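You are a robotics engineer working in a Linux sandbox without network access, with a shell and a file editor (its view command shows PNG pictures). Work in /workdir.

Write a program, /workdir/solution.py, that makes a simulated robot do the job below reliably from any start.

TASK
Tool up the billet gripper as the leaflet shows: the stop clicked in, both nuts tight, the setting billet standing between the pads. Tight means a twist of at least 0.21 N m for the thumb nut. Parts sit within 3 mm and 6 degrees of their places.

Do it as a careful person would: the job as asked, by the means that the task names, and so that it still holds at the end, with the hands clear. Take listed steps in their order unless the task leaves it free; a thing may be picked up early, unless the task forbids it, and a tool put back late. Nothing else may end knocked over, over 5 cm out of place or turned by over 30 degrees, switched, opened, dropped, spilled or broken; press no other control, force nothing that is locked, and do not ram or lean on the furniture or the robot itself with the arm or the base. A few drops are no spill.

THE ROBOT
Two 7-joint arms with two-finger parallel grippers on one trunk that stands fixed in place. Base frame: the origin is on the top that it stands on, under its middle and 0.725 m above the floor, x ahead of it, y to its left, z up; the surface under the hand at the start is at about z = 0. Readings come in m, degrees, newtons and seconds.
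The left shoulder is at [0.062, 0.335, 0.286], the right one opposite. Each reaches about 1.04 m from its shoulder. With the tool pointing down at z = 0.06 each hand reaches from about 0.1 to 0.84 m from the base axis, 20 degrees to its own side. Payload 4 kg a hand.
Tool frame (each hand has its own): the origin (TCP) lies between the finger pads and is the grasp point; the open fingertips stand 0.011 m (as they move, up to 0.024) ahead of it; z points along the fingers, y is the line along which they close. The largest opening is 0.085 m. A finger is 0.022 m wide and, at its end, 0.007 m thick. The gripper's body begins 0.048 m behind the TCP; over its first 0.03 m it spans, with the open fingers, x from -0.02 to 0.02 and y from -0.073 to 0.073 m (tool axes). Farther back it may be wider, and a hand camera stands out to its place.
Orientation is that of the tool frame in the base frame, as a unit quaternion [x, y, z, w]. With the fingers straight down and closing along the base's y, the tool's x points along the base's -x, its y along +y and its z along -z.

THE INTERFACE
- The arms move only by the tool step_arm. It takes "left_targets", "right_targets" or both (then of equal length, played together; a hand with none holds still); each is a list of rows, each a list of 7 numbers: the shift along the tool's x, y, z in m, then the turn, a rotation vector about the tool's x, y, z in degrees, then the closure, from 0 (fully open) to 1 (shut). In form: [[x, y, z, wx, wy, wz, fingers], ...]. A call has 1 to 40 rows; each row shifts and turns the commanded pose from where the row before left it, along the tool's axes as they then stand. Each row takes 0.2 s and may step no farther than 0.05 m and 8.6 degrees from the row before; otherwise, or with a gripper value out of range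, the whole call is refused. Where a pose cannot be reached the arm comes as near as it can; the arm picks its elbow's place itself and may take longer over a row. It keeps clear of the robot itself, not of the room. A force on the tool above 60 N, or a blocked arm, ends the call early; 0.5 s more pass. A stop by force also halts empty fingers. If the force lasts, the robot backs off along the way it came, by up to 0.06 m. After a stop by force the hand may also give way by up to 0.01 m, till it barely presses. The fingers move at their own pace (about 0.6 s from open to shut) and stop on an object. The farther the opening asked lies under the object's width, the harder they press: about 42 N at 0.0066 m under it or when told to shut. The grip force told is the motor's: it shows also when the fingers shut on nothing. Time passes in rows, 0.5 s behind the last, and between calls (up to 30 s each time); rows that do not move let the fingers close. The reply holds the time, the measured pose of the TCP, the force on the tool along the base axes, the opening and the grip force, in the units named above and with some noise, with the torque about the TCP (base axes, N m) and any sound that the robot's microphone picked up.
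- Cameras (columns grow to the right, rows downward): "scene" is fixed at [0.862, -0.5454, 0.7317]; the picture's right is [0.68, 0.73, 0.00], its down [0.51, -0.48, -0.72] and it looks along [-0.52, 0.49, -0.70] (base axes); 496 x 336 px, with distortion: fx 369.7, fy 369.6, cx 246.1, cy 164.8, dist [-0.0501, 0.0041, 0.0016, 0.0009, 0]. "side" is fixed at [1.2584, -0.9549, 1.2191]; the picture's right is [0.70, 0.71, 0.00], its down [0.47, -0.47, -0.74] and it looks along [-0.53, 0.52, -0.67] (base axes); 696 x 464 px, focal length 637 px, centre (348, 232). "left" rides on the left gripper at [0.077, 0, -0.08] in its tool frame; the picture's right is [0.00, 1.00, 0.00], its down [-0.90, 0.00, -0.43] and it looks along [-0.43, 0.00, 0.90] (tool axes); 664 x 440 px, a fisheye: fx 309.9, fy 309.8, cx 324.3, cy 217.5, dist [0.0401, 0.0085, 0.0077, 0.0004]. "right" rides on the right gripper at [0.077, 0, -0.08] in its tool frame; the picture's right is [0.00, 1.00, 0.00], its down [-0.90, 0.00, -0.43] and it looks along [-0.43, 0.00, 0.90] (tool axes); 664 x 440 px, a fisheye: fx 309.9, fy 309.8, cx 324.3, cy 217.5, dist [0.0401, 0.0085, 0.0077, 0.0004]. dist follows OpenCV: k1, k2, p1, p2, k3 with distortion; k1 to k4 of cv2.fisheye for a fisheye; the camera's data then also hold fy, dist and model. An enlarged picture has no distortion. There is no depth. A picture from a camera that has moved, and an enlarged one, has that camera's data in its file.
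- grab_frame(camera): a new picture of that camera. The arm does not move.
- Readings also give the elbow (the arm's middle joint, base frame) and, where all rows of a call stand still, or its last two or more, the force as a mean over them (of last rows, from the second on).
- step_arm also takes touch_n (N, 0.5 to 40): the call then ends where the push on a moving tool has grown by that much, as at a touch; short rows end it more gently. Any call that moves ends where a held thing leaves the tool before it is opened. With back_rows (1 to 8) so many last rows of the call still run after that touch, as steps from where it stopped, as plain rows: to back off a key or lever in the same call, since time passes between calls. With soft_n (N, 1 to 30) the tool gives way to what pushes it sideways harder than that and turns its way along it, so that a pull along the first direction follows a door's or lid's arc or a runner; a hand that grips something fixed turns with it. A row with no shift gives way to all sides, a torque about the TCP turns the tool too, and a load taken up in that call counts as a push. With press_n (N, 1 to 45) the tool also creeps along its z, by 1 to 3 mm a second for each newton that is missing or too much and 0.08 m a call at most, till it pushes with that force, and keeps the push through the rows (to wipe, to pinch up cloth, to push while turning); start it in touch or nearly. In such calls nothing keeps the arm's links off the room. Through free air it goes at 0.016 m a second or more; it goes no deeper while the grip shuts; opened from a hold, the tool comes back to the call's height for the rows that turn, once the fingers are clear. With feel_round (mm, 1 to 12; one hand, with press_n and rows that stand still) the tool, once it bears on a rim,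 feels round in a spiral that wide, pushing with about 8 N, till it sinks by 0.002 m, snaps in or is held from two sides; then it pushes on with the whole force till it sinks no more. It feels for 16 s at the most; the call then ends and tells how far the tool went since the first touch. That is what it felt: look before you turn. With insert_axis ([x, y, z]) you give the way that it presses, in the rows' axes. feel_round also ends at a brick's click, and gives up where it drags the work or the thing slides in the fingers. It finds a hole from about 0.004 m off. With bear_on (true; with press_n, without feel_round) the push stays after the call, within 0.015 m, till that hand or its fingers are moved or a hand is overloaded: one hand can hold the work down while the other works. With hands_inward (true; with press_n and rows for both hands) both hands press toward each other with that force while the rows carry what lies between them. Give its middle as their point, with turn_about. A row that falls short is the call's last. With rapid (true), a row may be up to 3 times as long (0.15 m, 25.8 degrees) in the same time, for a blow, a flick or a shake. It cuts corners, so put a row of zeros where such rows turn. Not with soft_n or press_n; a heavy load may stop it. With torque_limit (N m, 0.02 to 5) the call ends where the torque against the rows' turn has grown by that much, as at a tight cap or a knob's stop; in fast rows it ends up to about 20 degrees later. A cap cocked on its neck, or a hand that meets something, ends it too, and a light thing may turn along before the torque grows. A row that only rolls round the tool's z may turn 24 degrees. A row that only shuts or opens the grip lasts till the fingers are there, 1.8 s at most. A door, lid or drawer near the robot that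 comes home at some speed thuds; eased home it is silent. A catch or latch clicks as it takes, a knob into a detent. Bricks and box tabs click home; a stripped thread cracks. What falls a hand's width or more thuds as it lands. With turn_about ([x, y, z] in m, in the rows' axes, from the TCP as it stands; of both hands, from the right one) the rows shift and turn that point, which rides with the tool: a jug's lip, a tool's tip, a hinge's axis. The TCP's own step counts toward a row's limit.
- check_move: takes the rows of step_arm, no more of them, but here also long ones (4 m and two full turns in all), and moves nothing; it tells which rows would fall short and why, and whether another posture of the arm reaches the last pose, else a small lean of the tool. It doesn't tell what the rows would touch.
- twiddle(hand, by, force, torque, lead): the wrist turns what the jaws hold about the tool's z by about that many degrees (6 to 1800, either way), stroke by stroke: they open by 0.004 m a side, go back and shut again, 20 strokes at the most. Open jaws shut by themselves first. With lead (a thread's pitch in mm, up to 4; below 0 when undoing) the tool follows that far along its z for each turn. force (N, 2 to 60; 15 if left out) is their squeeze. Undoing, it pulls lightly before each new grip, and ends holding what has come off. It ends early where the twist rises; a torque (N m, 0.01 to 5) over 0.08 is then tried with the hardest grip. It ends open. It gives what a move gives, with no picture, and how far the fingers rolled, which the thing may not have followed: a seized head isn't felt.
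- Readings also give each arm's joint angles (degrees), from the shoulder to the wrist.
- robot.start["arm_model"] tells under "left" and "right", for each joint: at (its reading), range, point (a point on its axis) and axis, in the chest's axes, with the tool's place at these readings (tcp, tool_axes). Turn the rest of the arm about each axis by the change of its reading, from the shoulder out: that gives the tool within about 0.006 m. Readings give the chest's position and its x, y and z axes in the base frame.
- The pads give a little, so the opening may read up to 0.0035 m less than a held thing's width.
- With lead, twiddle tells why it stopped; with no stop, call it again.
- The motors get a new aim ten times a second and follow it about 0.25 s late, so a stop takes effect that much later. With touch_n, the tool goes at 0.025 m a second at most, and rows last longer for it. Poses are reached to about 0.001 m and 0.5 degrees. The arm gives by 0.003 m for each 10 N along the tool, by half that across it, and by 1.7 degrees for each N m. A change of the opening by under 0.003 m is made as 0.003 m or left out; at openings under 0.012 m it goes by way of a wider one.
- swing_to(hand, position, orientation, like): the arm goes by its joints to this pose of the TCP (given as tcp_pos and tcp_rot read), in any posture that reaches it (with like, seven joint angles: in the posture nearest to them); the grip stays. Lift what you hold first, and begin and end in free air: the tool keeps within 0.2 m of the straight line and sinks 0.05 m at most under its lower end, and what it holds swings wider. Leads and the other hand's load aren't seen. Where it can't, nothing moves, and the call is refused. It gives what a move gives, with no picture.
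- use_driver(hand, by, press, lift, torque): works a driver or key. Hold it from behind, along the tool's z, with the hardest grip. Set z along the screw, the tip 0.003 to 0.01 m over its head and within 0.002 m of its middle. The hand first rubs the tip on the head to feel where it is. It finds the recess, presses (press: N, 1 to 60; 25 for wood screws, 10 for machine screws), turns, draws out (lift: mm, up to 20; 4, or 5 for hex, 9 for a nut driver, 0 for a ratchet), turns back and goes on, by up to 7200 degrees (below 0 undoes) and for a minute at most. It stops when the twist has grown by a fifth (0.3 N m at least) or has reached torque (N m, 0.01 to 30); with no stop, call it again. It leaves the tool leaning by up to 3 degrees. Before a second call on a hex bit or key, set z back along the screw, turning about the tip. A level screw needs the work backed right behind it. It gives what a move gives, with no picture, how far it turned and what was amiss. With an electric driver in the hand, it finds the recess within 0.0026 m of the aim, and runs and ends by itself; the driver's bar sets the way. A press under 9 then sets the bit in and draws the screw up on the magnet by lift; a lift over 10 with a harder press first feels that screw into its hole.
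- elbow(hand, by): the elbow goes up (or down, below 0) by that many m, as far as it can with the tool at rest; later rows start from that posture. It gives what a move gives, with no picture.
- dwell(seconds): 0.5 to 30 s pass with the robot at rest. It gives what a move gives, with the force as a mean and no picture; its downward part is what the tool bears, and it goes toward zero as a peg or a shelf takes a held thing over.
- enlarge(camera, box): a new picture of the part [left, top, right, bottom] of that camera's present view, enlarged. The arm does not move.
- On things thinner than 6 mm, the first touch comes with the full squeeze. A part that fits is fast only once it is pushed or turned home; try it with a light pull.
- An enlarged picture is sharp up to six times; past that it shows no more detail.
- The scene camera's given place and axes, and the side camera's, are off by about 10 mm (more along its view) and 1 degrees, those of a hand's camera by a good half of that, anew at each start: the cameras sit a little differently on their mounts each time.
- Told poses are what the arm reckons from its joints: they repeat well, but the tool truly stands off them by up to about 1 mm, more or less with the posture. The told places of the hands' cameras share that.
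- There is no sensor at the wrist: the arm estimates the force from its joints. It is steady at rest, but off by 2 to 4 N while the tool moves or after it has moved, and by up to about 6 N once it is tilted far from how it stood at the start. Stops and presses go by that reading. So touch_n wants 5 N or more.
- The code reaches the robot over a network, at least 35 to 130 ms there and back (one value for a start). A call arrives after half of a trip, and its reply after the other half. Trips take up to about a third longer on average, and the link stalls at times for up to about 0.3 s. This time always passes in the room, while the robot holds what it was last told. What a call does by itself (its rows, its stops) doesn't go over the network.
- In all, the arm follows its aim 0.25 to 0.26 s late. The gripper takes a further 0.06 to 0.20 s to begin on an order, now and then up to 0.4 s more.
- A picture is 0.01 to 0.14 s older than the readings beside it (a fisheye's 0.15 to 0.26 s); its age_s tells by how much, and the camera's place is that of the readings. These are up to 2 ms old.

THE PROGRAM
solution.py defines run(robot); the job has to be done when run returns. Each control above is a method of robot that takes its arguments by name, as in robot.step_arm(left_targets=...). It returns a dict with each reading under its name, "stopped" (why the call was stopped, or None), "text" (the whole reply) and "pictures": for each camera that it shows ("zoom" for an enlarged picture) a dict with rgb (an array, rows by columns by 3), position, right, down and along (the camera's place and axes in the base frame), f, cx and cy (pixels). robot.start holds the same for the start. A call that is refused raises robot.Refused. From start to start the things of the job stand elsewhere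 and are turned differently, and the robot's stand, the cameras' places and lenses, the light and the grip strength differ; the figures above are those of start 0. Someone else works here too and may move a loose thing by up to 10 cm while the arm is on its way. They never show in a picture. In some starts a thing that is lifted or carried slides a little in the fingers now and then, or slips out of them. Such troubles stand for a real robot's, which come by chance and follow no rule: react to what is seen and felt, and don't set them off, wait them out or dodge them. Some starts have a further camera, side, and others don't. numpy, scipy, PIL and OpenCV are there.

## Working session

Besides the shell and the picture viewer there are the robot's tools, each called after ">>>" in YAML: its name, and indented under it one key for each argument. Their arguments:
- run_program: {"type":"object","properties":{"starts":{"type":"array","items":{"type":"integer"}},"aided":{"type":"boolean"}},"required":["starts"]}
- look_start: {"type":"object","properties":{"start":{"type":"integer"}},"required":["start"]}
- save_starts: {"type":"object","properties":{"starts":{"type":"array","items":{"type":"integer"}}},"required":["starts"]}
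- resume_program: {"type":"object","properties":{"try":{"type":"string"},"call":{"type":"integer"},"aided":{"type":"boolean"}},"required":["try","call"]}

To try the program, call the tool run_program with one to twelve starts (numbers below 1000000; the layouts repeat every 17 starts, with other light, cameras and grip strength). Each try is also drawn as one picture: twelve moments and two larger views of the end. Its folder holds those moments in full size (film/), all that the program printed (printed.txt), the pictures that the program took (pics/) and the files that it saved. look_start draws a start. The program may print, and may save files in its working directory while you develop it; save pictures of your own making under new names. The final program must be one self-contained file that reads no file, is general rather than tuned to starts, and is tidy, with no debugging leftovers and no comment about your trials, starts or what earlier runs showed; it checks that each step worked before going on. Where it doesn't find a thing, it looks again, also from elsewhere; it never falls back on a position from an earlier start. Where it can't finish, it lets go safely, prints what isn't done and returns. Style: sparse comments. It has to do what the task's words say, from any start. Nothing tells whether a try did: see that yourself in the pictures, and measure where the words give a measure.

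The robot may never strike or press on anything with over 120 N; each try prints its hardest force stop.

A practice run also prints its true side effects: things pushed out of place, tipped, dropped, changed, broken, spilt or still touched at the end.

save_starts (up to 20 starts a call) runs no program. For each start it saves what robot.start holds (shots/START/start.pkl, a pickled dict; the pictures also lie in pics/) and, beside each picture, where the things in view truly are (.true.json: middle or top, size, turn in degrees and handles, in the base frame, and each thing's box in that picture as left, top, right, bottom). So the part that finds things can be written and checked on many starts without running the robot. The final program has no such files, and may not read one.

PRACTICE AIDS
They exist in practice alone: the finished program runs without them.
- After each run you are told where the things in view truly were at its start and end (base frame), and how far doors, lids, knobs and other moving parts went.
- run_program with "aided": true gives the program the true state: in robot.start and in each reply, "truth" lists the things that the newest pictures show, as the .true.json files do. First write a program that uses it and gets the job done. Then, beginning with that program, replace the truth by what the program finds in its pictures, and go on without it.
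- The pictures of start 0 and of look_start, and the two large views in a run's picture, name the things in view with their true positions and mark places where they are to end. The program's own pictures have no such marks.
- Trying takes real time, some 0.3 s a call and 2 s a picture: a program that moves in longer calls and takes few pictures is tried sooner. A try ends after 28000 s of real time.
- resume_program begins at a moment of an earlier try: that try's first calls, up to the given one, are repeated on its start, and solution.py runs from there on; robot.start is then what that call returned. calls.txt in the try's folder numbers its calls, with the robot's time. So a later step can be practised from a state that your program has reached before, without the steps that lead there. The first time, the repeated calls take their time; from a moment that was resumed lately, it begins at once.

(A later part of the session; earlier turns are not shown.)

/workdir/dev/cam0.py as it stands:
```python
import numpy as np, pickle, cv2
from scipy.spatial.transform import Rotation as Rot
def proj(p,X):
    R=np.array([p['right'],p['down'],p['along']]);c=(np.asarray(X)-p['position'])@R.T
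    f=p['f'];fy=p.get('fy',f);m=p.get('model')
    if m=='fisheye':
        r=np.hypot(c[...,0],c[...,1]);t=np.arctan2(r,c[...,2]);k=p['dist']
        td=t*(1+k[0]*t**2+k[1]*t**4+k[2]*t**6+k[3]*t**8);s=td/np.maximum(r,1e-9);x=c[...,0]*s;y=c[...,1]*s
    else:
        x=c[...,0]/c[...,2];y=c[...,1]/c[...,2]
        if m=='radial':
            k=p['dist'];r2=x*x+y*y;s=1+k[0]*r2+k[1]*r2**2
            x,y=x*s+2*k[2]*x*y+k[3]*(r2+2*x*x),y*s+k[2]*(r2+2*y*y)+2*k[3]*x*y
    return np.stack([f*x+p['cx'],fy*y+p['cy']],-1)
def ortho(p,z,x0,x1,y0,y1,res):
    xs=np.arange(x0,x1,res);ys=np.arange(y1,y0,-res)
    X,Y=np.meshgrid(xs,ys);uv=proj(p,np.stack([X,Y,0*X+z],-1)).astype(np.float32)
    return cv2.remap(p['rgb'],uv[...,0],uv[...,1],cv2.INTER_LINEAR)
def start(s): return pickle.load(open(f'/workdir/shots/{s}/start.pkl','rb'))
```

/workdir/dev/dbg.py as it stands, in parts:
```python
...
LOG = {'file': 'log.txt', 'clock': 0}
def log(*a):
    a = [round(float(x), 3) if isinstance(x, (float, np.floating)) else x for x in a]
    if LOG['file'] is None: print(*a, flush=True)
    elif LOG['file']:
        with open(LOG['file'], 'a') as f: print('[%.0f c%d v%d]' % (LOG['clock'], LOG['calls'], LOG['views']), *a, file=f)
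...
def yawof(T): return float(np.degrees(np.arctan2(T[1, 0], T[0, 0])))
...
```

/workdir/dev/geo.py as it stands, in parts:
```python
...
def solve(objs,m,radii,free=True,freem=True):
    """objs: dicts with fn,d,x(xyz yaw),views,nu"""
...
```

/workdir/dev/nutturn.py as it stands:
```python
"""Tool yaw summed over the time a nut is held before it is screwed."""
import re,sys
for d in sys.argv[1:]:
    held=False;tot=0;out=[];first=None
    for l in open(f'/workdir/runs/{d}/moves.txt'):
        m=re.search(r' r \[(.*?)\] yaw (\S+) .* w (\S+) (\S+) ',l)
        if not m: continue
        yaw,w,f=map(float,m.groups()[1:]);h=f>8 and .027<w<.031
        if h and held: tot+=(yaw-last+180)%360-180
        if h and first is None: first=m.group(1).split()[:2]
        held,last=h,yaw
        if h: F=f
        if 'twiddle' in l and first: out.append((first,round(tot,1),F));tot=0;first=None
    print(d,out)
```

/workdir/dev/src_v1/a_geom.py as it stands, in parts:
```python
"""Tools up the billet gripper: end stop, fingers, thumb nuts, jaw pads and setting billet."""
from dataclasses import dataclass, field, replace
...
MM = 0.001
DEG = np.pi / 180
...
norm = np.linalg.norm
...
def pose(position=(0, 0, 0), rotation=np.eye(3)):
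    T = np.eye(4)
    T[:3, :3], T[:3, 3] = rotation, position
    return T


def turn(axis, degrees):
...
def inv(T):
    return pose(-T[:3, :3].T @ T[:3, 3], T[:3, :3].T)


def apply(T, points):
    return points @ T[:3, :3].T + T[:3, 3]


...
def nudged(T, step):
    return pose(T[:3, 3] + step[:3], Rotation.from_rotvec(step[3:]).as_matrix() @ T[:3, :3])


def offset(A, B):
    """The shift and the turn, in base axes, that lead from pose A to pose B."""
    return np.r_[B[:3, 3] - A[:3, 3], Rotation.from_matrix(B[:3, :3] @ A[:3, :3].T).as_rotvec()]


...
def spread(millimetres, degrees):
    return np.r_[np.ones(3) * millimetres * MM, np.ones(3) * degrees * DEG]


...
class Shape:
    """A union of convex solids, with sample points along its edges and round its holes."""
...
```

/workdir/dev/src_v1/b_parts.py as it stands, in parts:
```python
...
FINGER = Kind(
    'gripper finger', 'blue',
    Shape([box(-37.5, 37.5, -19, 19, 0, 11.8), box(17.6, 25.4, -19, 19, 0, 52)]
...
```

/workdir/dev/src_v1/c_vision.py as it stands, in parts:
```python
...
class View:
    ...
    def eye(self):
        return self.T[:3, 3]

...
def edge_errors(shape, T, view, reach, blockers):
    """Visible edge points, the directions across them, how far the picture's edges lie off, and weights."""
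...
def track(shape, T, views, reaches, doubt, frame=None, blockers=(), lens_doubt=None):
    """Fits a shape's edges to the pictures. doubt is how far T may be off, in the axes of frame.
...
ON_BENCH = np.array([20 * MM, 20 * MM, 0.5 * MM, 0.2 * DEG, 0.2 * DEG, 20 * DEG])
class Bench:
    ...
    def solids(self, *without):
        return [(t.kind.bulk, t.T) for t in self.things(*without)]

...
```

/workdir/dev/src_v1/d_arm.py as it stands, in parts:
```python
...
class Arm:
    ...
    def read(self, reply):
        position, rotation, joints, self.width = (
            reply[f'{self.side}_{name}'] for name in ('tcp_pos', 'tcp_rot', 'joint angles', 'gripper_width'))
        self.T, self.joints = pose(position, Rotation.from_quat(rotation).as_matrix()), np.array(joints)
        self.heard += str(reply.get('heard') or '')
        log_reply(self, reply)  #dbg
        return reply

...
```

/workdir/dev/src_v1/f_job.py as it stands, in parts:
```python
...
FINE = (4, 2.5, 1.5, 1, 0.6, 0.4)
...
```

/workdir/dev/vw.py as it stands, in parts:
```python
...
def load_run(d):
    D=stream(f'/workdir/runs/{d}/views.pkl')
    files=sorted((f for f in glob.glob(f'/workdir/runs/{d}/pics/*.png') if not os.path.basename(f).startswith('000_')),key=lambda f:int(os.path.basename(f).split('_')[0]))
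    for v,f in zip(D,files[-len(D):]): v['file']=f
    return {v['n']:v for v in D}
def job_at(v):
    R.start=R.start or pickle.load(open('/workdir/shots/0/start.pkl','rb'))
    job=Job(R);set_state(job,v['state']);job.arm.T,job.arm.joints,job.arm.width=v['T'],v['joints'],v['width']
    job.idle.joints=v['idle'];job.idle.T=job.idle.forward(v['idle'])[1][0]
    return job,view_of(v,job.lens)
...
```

View /workdir/pics/m.png

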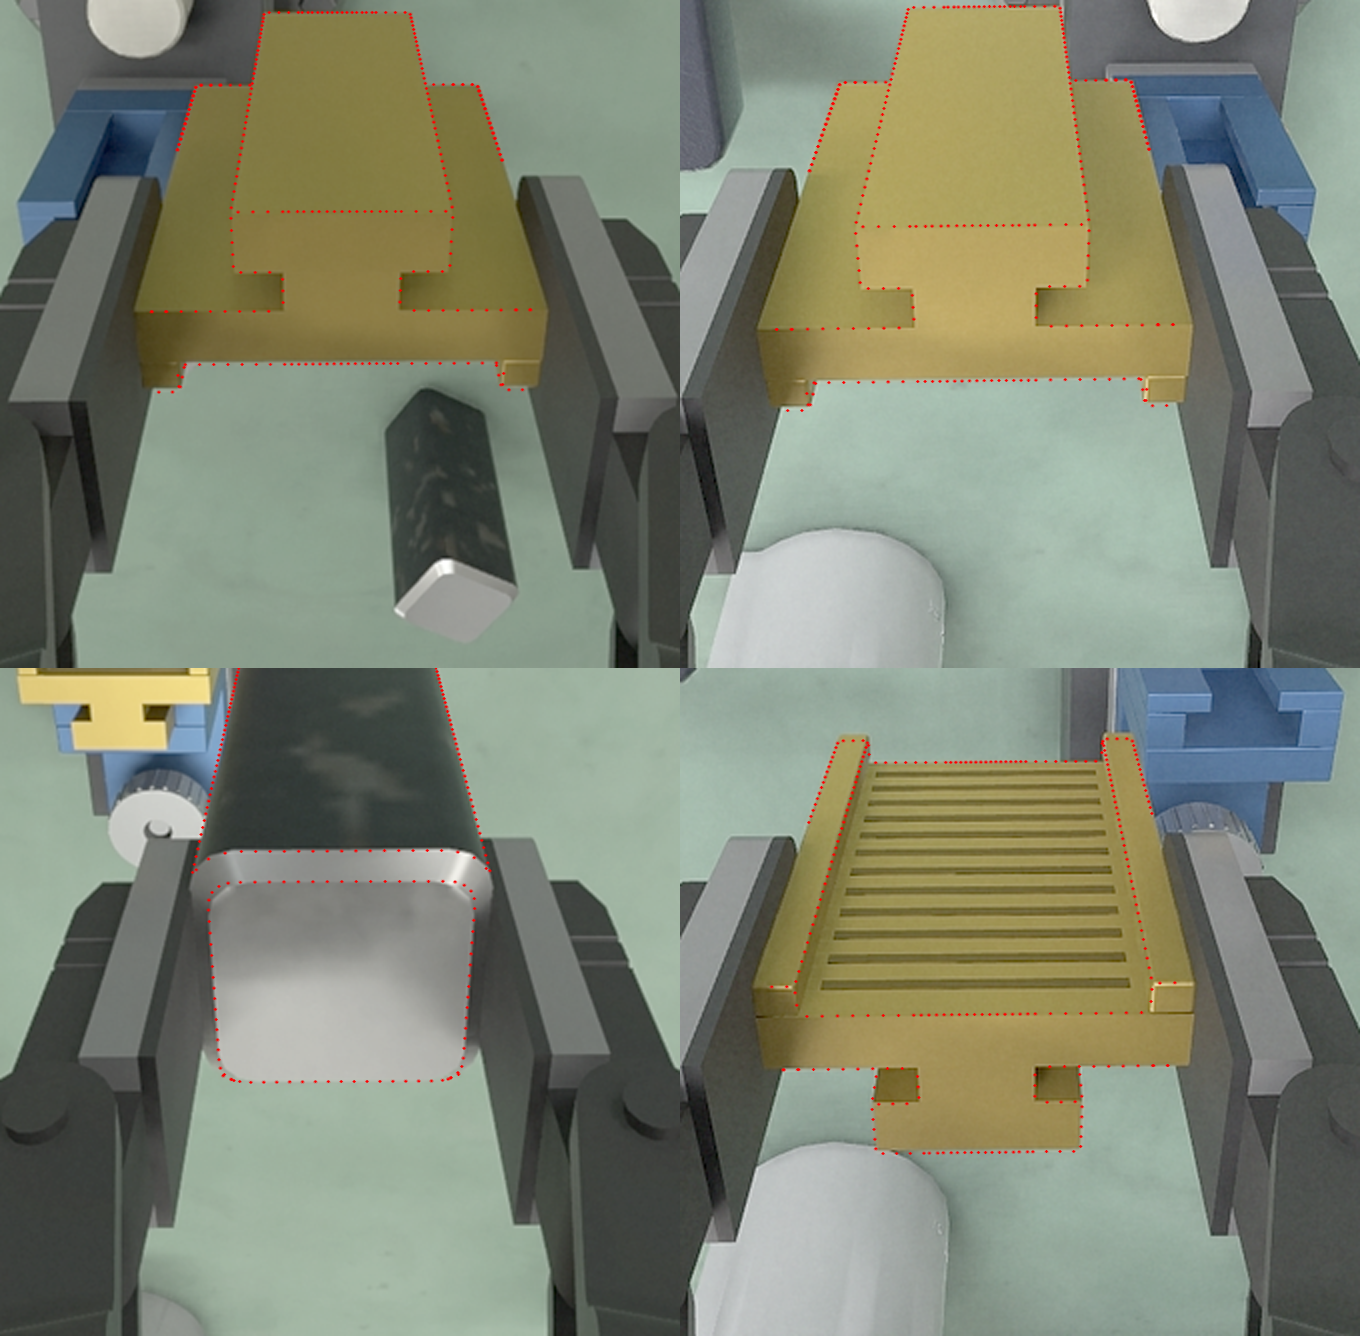

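```bash
cd /workdir
cat dev/geo.py | head -90
```

```text
import sys,pickle;sys.path[:0]=['/workdir/dev','/workdir/src']
from a_geom import *
from cam0 import proj
from PIL import Image
np.set_printoptions(precision=2,suppress=True,linewidth=200)
def finger(d):
    f=d['f'];w=d['w'];H=d['H'];b=d['b']
    s=[box(-f,f,-w,w,0,b),box(d['u'],d['s0'],-w,w,0,H)]
    for g in(1,-1): s+=[box(d['u'],f,g*d['sw'],g*w,0,H),box(d['s1'],f,g*d['nw'],g*w,0,H)]
    return s,[lathe([(d['r1'],b)],d['x1']),lathe([(d['r2'],b)],d['x2'])]
def pad(d):
    f=d['f'];w=d['w'];H=d['H']
    s=[box(d['p0'],d['p1'],-w,w,0,H),box(d['p0'],f,-d['nw'],d['nw'],0,H),box(d['h0'],f,-d['hw'],d['hw'],0,H)]
    for g in(1,-1): s+=[box(-f,d['p1'],g*d['lw'],g*w,0,H)]
    return s,[]
def nut(d): return [lathe([(d['r'],d['z']),(d['r'],d['H'])]),lathe([(d['rc'],0),(d['rc'],10)])],[lathe([(d['rh'],d['H'])])]
def stop(d): return [lathe([(d['r'],d['z']),(d['r'],d['H']-d['c']),(d['r']-d['c'],d['H'])]),lathe([(d['rc'],0),(d['rc'],20)])],[]
def billet(d): return [rounded_bar(d['w']-d['r'],[(d['r']-d['c2'],0),(d['r'],d['c2']),(d['r'],d['H']-d['c']),(d['r']-d['c'],d['H'])])],[]
def body(d):
    s=[box(-d['L'],d['L'],-d['W'],d['W'],d['z0'],d['z1']),lathe([(d['rf'],0),(d['rf'],d['zf'])],sides=64)]
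    for g in(1,-1): s+=[box(g*d['a'],g*d['b'],-d['w'],d['w'],d['z1']-1,d['z2']),lathe([(d['rs'],d['z1']),(d['rs'],d['zs']-1),(d['rs']-1,d['zs'])],g*d['xs']),lathe([(d['rd'],d['z1']),(d['rd'],d['zd']-1),(d['rd']-1,d['zd'])],g*d['xd'])]
    return s,[lathe([(d['rh'],d['z1'])])]
def campose(p): return pose(p['position'],Rotation.from_matrix(np.array([p['right'],p['down'],p['along']]).T).as_matrix())
def pr(p,M,X):
    c=apply(inv(campose(p)@M),X);return c[:,:2]/c[:,2:]*p['f']+[p['cx'],p['cy']]
def search(p,uv,n,r):
    if 'feat' not in p: p['feat']=cv2.GaussianBlur(np.sqrt(p['rgb'].astype(np.float32)+10),(0,0),0.8)
    s=np.arange(-r-2,r+3);t=n[:,::-1]*[1,-1];prof=0
    for k in(-2,-1,0,1,2):
        q=(uv[:,None]+s[None,:,None]*n[:,None]+k*t[:,None]).astype(np.float32);prof=prof+cv2.remap(p['feat'],q[...,0],q[...,1],cv2.INTER_LINEAR,borderMode=cv2.BORDER_REPLICATE)/5
    dd=prof[:,2:]-prof[:,:-2];dd=dd+2*(dd-dd.mean(-1,keepdims=True));g=norm(dd,axis=-1)
    pk=(g[:,1:-1]>=g[:,2:])&(g[:,1:-1]>g[:,:-2]);sc=g[:,1:-1]*pk*np.exp(-.5*(s[2:-2]/(r*.7))**2);i=sc.argmax(1);a=np.arange(len(i))
    l,m,h=g[a,i],g[a,i+1],g[a,i+2]
    return s[i+2]+np.clip(.5*(l-h)/(l-2*m+h-1e-9),-.5,.5),np.clip((sc[a,i]-.2)/.6,0,1)
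def flat(m): return np.vstack(m[0]+m[1])
def corr(fn,d,T,p,M,r):
    m=fn(d);S=Shape(*m);eye=apply(inv(T),(campose(p)@M)[:3,3]);i=S.edges_seen(eye);P,t=S.points[i],S.tangents[i]
    V=flat(m);A=[];B=[];F=[]
    for x,u in zip(P,t):
        e=V-x;al=e@u;on=norm(e-al[:,None]*u,axis=1)<1e-7
        a=np.where(on&(al<0),al,-9).argmax();b=np.where(on&(al>0),al,9).argmin();A.append(a);B.append(b);F.append(-al[a]/(al[b]-al[a]))
    uv=pr(p,M,apply(T,P));tt=unit(pr(p,M,apply(T,P+t*1e-4))-uv);n=tt[:,::-1]*[1,-1]
    o,w=search(p,uv,n,r);w=w*((uv>5)&(uv<658)).all(1)
    return np.array(A),np.array(B),np.array(F)[:,None],uv+o[:,None]*n,n,w,uv
def solve(objs,m,radii,free=True,freem=True):
    """objs: dicts with fn,d,x(xyz yaw),views,nu"""
    for r in radii:
        def TT(x,nu): return nudged(pose(x[:3]*MM)@turn('z',x[3]),np.r_[nu*MM,0,0,0])
        def MMt(m): return nudged(np.eye(4),m*spread(1,1))
        C=[[corr(o['fn'],o['d'],TT(o['x'],nu),p,MMt(m),max(2,int(r*o.get('k',1)))) for p,nu in zip(o['views'],o['nu'])] for o in objs]
        x0=np.concatenate([m]+[np.r_[o['x'],list(o['d'].values()),o['nu'].ravel()] for o in objs])
        cache={}
        def res(x,store=False):
            out=[(x[:6]-m)*(0.05 if freem else 1e3)];k=6;M=MMt(x[:6])
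            for j,(o,c) in enumerate(zip(objs,C)):
                nd=len(o['d']);y=x[k:k+4+nd+o['nu'].size];k+=len(y);key=(j,y.tobytes(),x[:6].tobytes())
                d=dict(zip(o['d'],y[4:4+nd]));nu=y[4+nd:].reshape(-1,3)
                if key not in cache:
                    V=flat(o['fn'](d));oo=[(y[4:4+nd]-list(o['d'].values()))*np.array([1 if free and q not in o.get('fix',()) else 1e3 for q in d]),nu.ravel()*8,y[2:3]*o.get('wz',20)]
                    for p,u,(A,B,F,q,n,w,_) in zip(o['views'],nu,c):
                        e=((pr(p,M,apply(TT(y[:4],u),V[A]*(1-F)+V[B]*F))-q)*n).sum(1);s=max(.7,r*o.get('k',1)/4)
                        oo.append(np.sqrt(w)*np.sign(e)*s*np.sqrt(np.log1p((e/s)**2)))
                    cache[key]=np.concatenate(oo)
                out.append(cache[key])
                if store: o['x'],o['d'],o['nu']=y[:4],d,nu
            return np.concatenate(out)
        s=least_squares(res,x0,max_nfev=6,diff_step=None);res(s.x,True);m=s.x[:6];print(r,m,np.sqrt(np.mean(s.fun**2)),flush=True)
    ims=[]
    for o,c in zip(objs,C):
        print(o['fn'].__name__,o['x'],{k:round(float(v),2) for k,v in o['d'].items()},o['nu'].ravel())
        for p,cc in zip(o['views'],c):
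            im=p['rgb'].copy()
            for u in cc[-1]: cv2.circle(im,(int(u[0]*16),int(u[1]*16)),16,(255,0,0),-1,cv2.LINE_AA,4)
            ims.append(im)
    return m,ims
def sheet(ims,cols,sc,name='/workdir/pics/m.png'):
    ims=[cv2.resize(i,None,fx=sc,fy=sc,interpolation=cv2.INTER_AREA) for i in ims];ims+=[0*ims[0]]*(-len(ims)%cols)
    Image.fromarray(np.vstack([np.hstack(ims[i:i+cols]) for i in range(0,len(ims),cols)])).save(name)
if __name__=='__main__':
    D=pickle.load(open('/workdir/runs/004_start1/views.pkl','rb'))
    def ob(fn,x,d,**k):
        v=[e[1] for e in D if e[0]==fn.__name__];return dict(fn=fn,x=np.array(x,float),d=d,views=v,nu=np.zeros((len(v),3)),**k)
    objs=[ob(finger,[641,-279,0,167],dict(f=37.5,w=19,H=52,b=12,u=19,s0=26,s1=33.5,sw=12,nw=6.5,r1=4.5,x1=-21,r2=3.3,x2=4),fix='H'),
     ob(pad,[447,-188,0,-106],dict(f=11.5,w=22,H=54,p0=-7.5,p1=-.5,nw=5.5,h0=5,hw=11,lw=18),fix='H'),
     ob(nut,[561,-127,0,0],dict(r=14,z=5,H=17,rc=9,rh=4),fix='H'),ob(stop,[220,-178,0,0],dict(r=12,z=12,H=30,c=1,rc=7),fix='H'),
     ob(billet,[664,41,0,10],dict(w=16.5,r=4,c=2,c2=2,H=80),fix='H')]
    m,ims=solve(objs,np.zeros(6),[60,50,40,30,20,12],free=False)
    m,ims=solve(objs,m,[14,10,7,5,3])
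    pickle.dump((objs,m),open('/tmp/geo.pkl','wb'))
    sheet(ims,5,.45)
```

```bash
cd /workdir/dev && cat > refit.py <<'E'
from vw import *
import re
from scipy.spatial import cKDTree
LOG['file']=''
src=open('geo.py').read();exec(src[src.index('def finger'):src.index('def campose')])
M={'jaw pad':(pad,dict(f=11.5,w=22,H=54,p0=-7.75,p1=-.7,nw=6.07,h0=4.23,hw=11.05,lw=17.57),('w',)),
'gripper finger':(finger,dict(f=37.5,w=19,H=52,b=11.8,u=17.6,s0=25.4,s1=33.6,sw=11.5,nw=6.65,r1=4.65,x1=-22.5,r2=3.43,x2=4.5),('w',)),
'thumb nut':(nut,dict(r=14.6,z=4.9,H=17,rc=9.15,rh=4.33),('H','rc')),'end stop':(stop,dict(r=12.1,z=12,H=30,c=1,rc=7.3),('H',)),
'setting billet':(billet,dict(w=16.5,r=5.1,c=2.3,c2=2.3,H=80),('H',))}
obs={k:[] for k in M}
for run in sys.argv[1:]:
    D=load_run(run);prev=None
    for l in open(f'/workdir/runs/{run}/log.txt'):
        m=re.match(r'\[\d+ c\d+ v(\d+)\] (confirm|load) ([a-z]+ [a-z]+)',l)
        if not m: continue
        n,what,name=int(m[1]),m[2],m[3]
        if what=='confirm':
            job,v=job_at(D[n]);p=min((p for p in job.bench.parts if p.kind.name==name and p.T is not None),key=lambda p:norm(p.centre-job.arm.T[:3,3]))
            T=pose(p.T[:3,3]*[1,1,0])@turn('z',yawof(p.T))
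            T,s=track(p.kind.shape,T,[v],FINE,ON_BENCH*[1,1,.01,.01,.01,1])
            if s>.6: obs[name].append([v,T,T,job.bench.solids(p),what])
        elif prev=='confirm':
            job,v=job_at(D[n]);T0=job.arm.T@job.held
            T,s=track(job.load.kind.shape,T0,[v],FINE,np.r_[2e-3,2e-3,1e-4,1e-5,1e-5,1e-4],job.arm.T)
            if s>.8: obs[name].append([v,T,T,(),what])
        prev=what
for name,(fn,d,fix) in M.items():
    keys=[k for k in d if k not in fix]
    for it,reach in enumerate((.8,.6,.4,.3,.3)):
        S=Shape(*fn(d));S2=[Shape(*fn({**d,k:d[k]+.02}),spacing=.7*MM) for k in keys];trees=[cKDTree(s.points) for s in S2]
        n=len(keys);N=n+6*len(obs[name]);A=np.zeros((N,N));b=np.zeros(N);A[:n,:n]+=np.eye(n)*100
        for j,(v,T,T0,bl,_) in enumerate(obs[name]):
            P,ac,e,w=edge_errors(S,T,v,reach*MM,bl);L=apply(inv(T),P);al=ac@T[:3,:3];J=np.zeros((len(P),N))
            for i,(s,t) in enumerate(zip(S2,trees)): J[:,i]=((s.points[t.query(L)[1]]-L)*al).sum(1)/MM/.02
            w=w*(np.abs(J).max(1)<2.1)/(.1**2+(e/MM)**2)*.1;k=n+6*j
            J[:,k:k+6]=np.c_[ac,np.cross(P-T[:3,3],ac)/MM*DEG]
            A+=J.T*w@J;b+=J.T@(w*e/MM);pr=np.array([5,5,.6,.05,.05,1])**-2.;A[k:k+6,k:k+6]+=np.diag(pr);b[k:k+6]-=pr*offset(T0,T)/spread(1,1)
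        x=np.linalg.solve(A,b)
        for i,k in enumerate(keys): d[k]+=x[i]
        for j,o in enumerate(obs[name]): o[1]=nudged(o[1],x[n+6*j:n+6*j+6]*spread(1,1))
    print(name,len(obs[name]),{k:round(float(v),2) for k,v in d.items()},[o[4][0]+'%.1f'%(offset(o[2],o[1])[2]/MM) for o in obs[name]])
E
python refit.py 010_start10 010_start21 010_start29
```

```text
jaw pad 13 {'f': 11.54, 'w': 22.0, 'H': 53.5, 'p0': -7.76, 'p1': -0.67, 'nw': 6.13, 'h0': 4.21, 'hw': 11.11, 'lw': 17.75} ['c-0.3', 'c0.6', 'c-0.0', 'l0.3', 'c1.1', 'l-0.1', 'l0.3', 'c0.7', 'l-0.1', 'c0.2', 'l0.6', 'l0.1', 'c0.2']
gripper finger 9 {'f': 37.61, 'w': 19.0, 'H': 51.59, 'b': 11.7, 'u': 17.61, 's0': 25.48, 's1': 33.57, 'sw': 11.47, 'nw': 6.68, 'r1': 4.51, 'x1': -22.74, 'r2': 3.35, 'x2': 4.34} ['c0.2', 'l-0.0', 'c-0.6', 'l-0.0', 'c-0.1', 'c0.8', 'c-0.2', 'l0.4', 'c-0.4']
thumb nut 17 {'r': 14.66, 'z': 5.09, 'H': 17.0, 'rc': 9.15, 'rh': 4.21} ['c0.2', 'l0.3', 'c-0.1', 'l-0.4', 'c0.1', 'l0.7', 'c-0.4', 'l0.9', 'c0.1', 'c0.2', 'l-0.4', 'c0.0', 'l-0.5', 'c0.2', 'l-0.3', 'c0.1', 'l-0.9']
end stop 6 {'r': 12.11, 'z': 11.96, 'H': 30.0, 'c': 0.95, 'rc': 7.21} ['c-0.1', 'l-0.2', 'c0.1', 'l0.3', 'c-0.3', 'l0.1']
setting billet 6 {'w': 16.57, 'r': 5.56, 'c': 2.33, 'c2': 2.23, 'H': 80.0} ['c-0.3', 'c-0.1', 'c-0.1', 'c0.3', 'l0.1', 'c0.3']
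```

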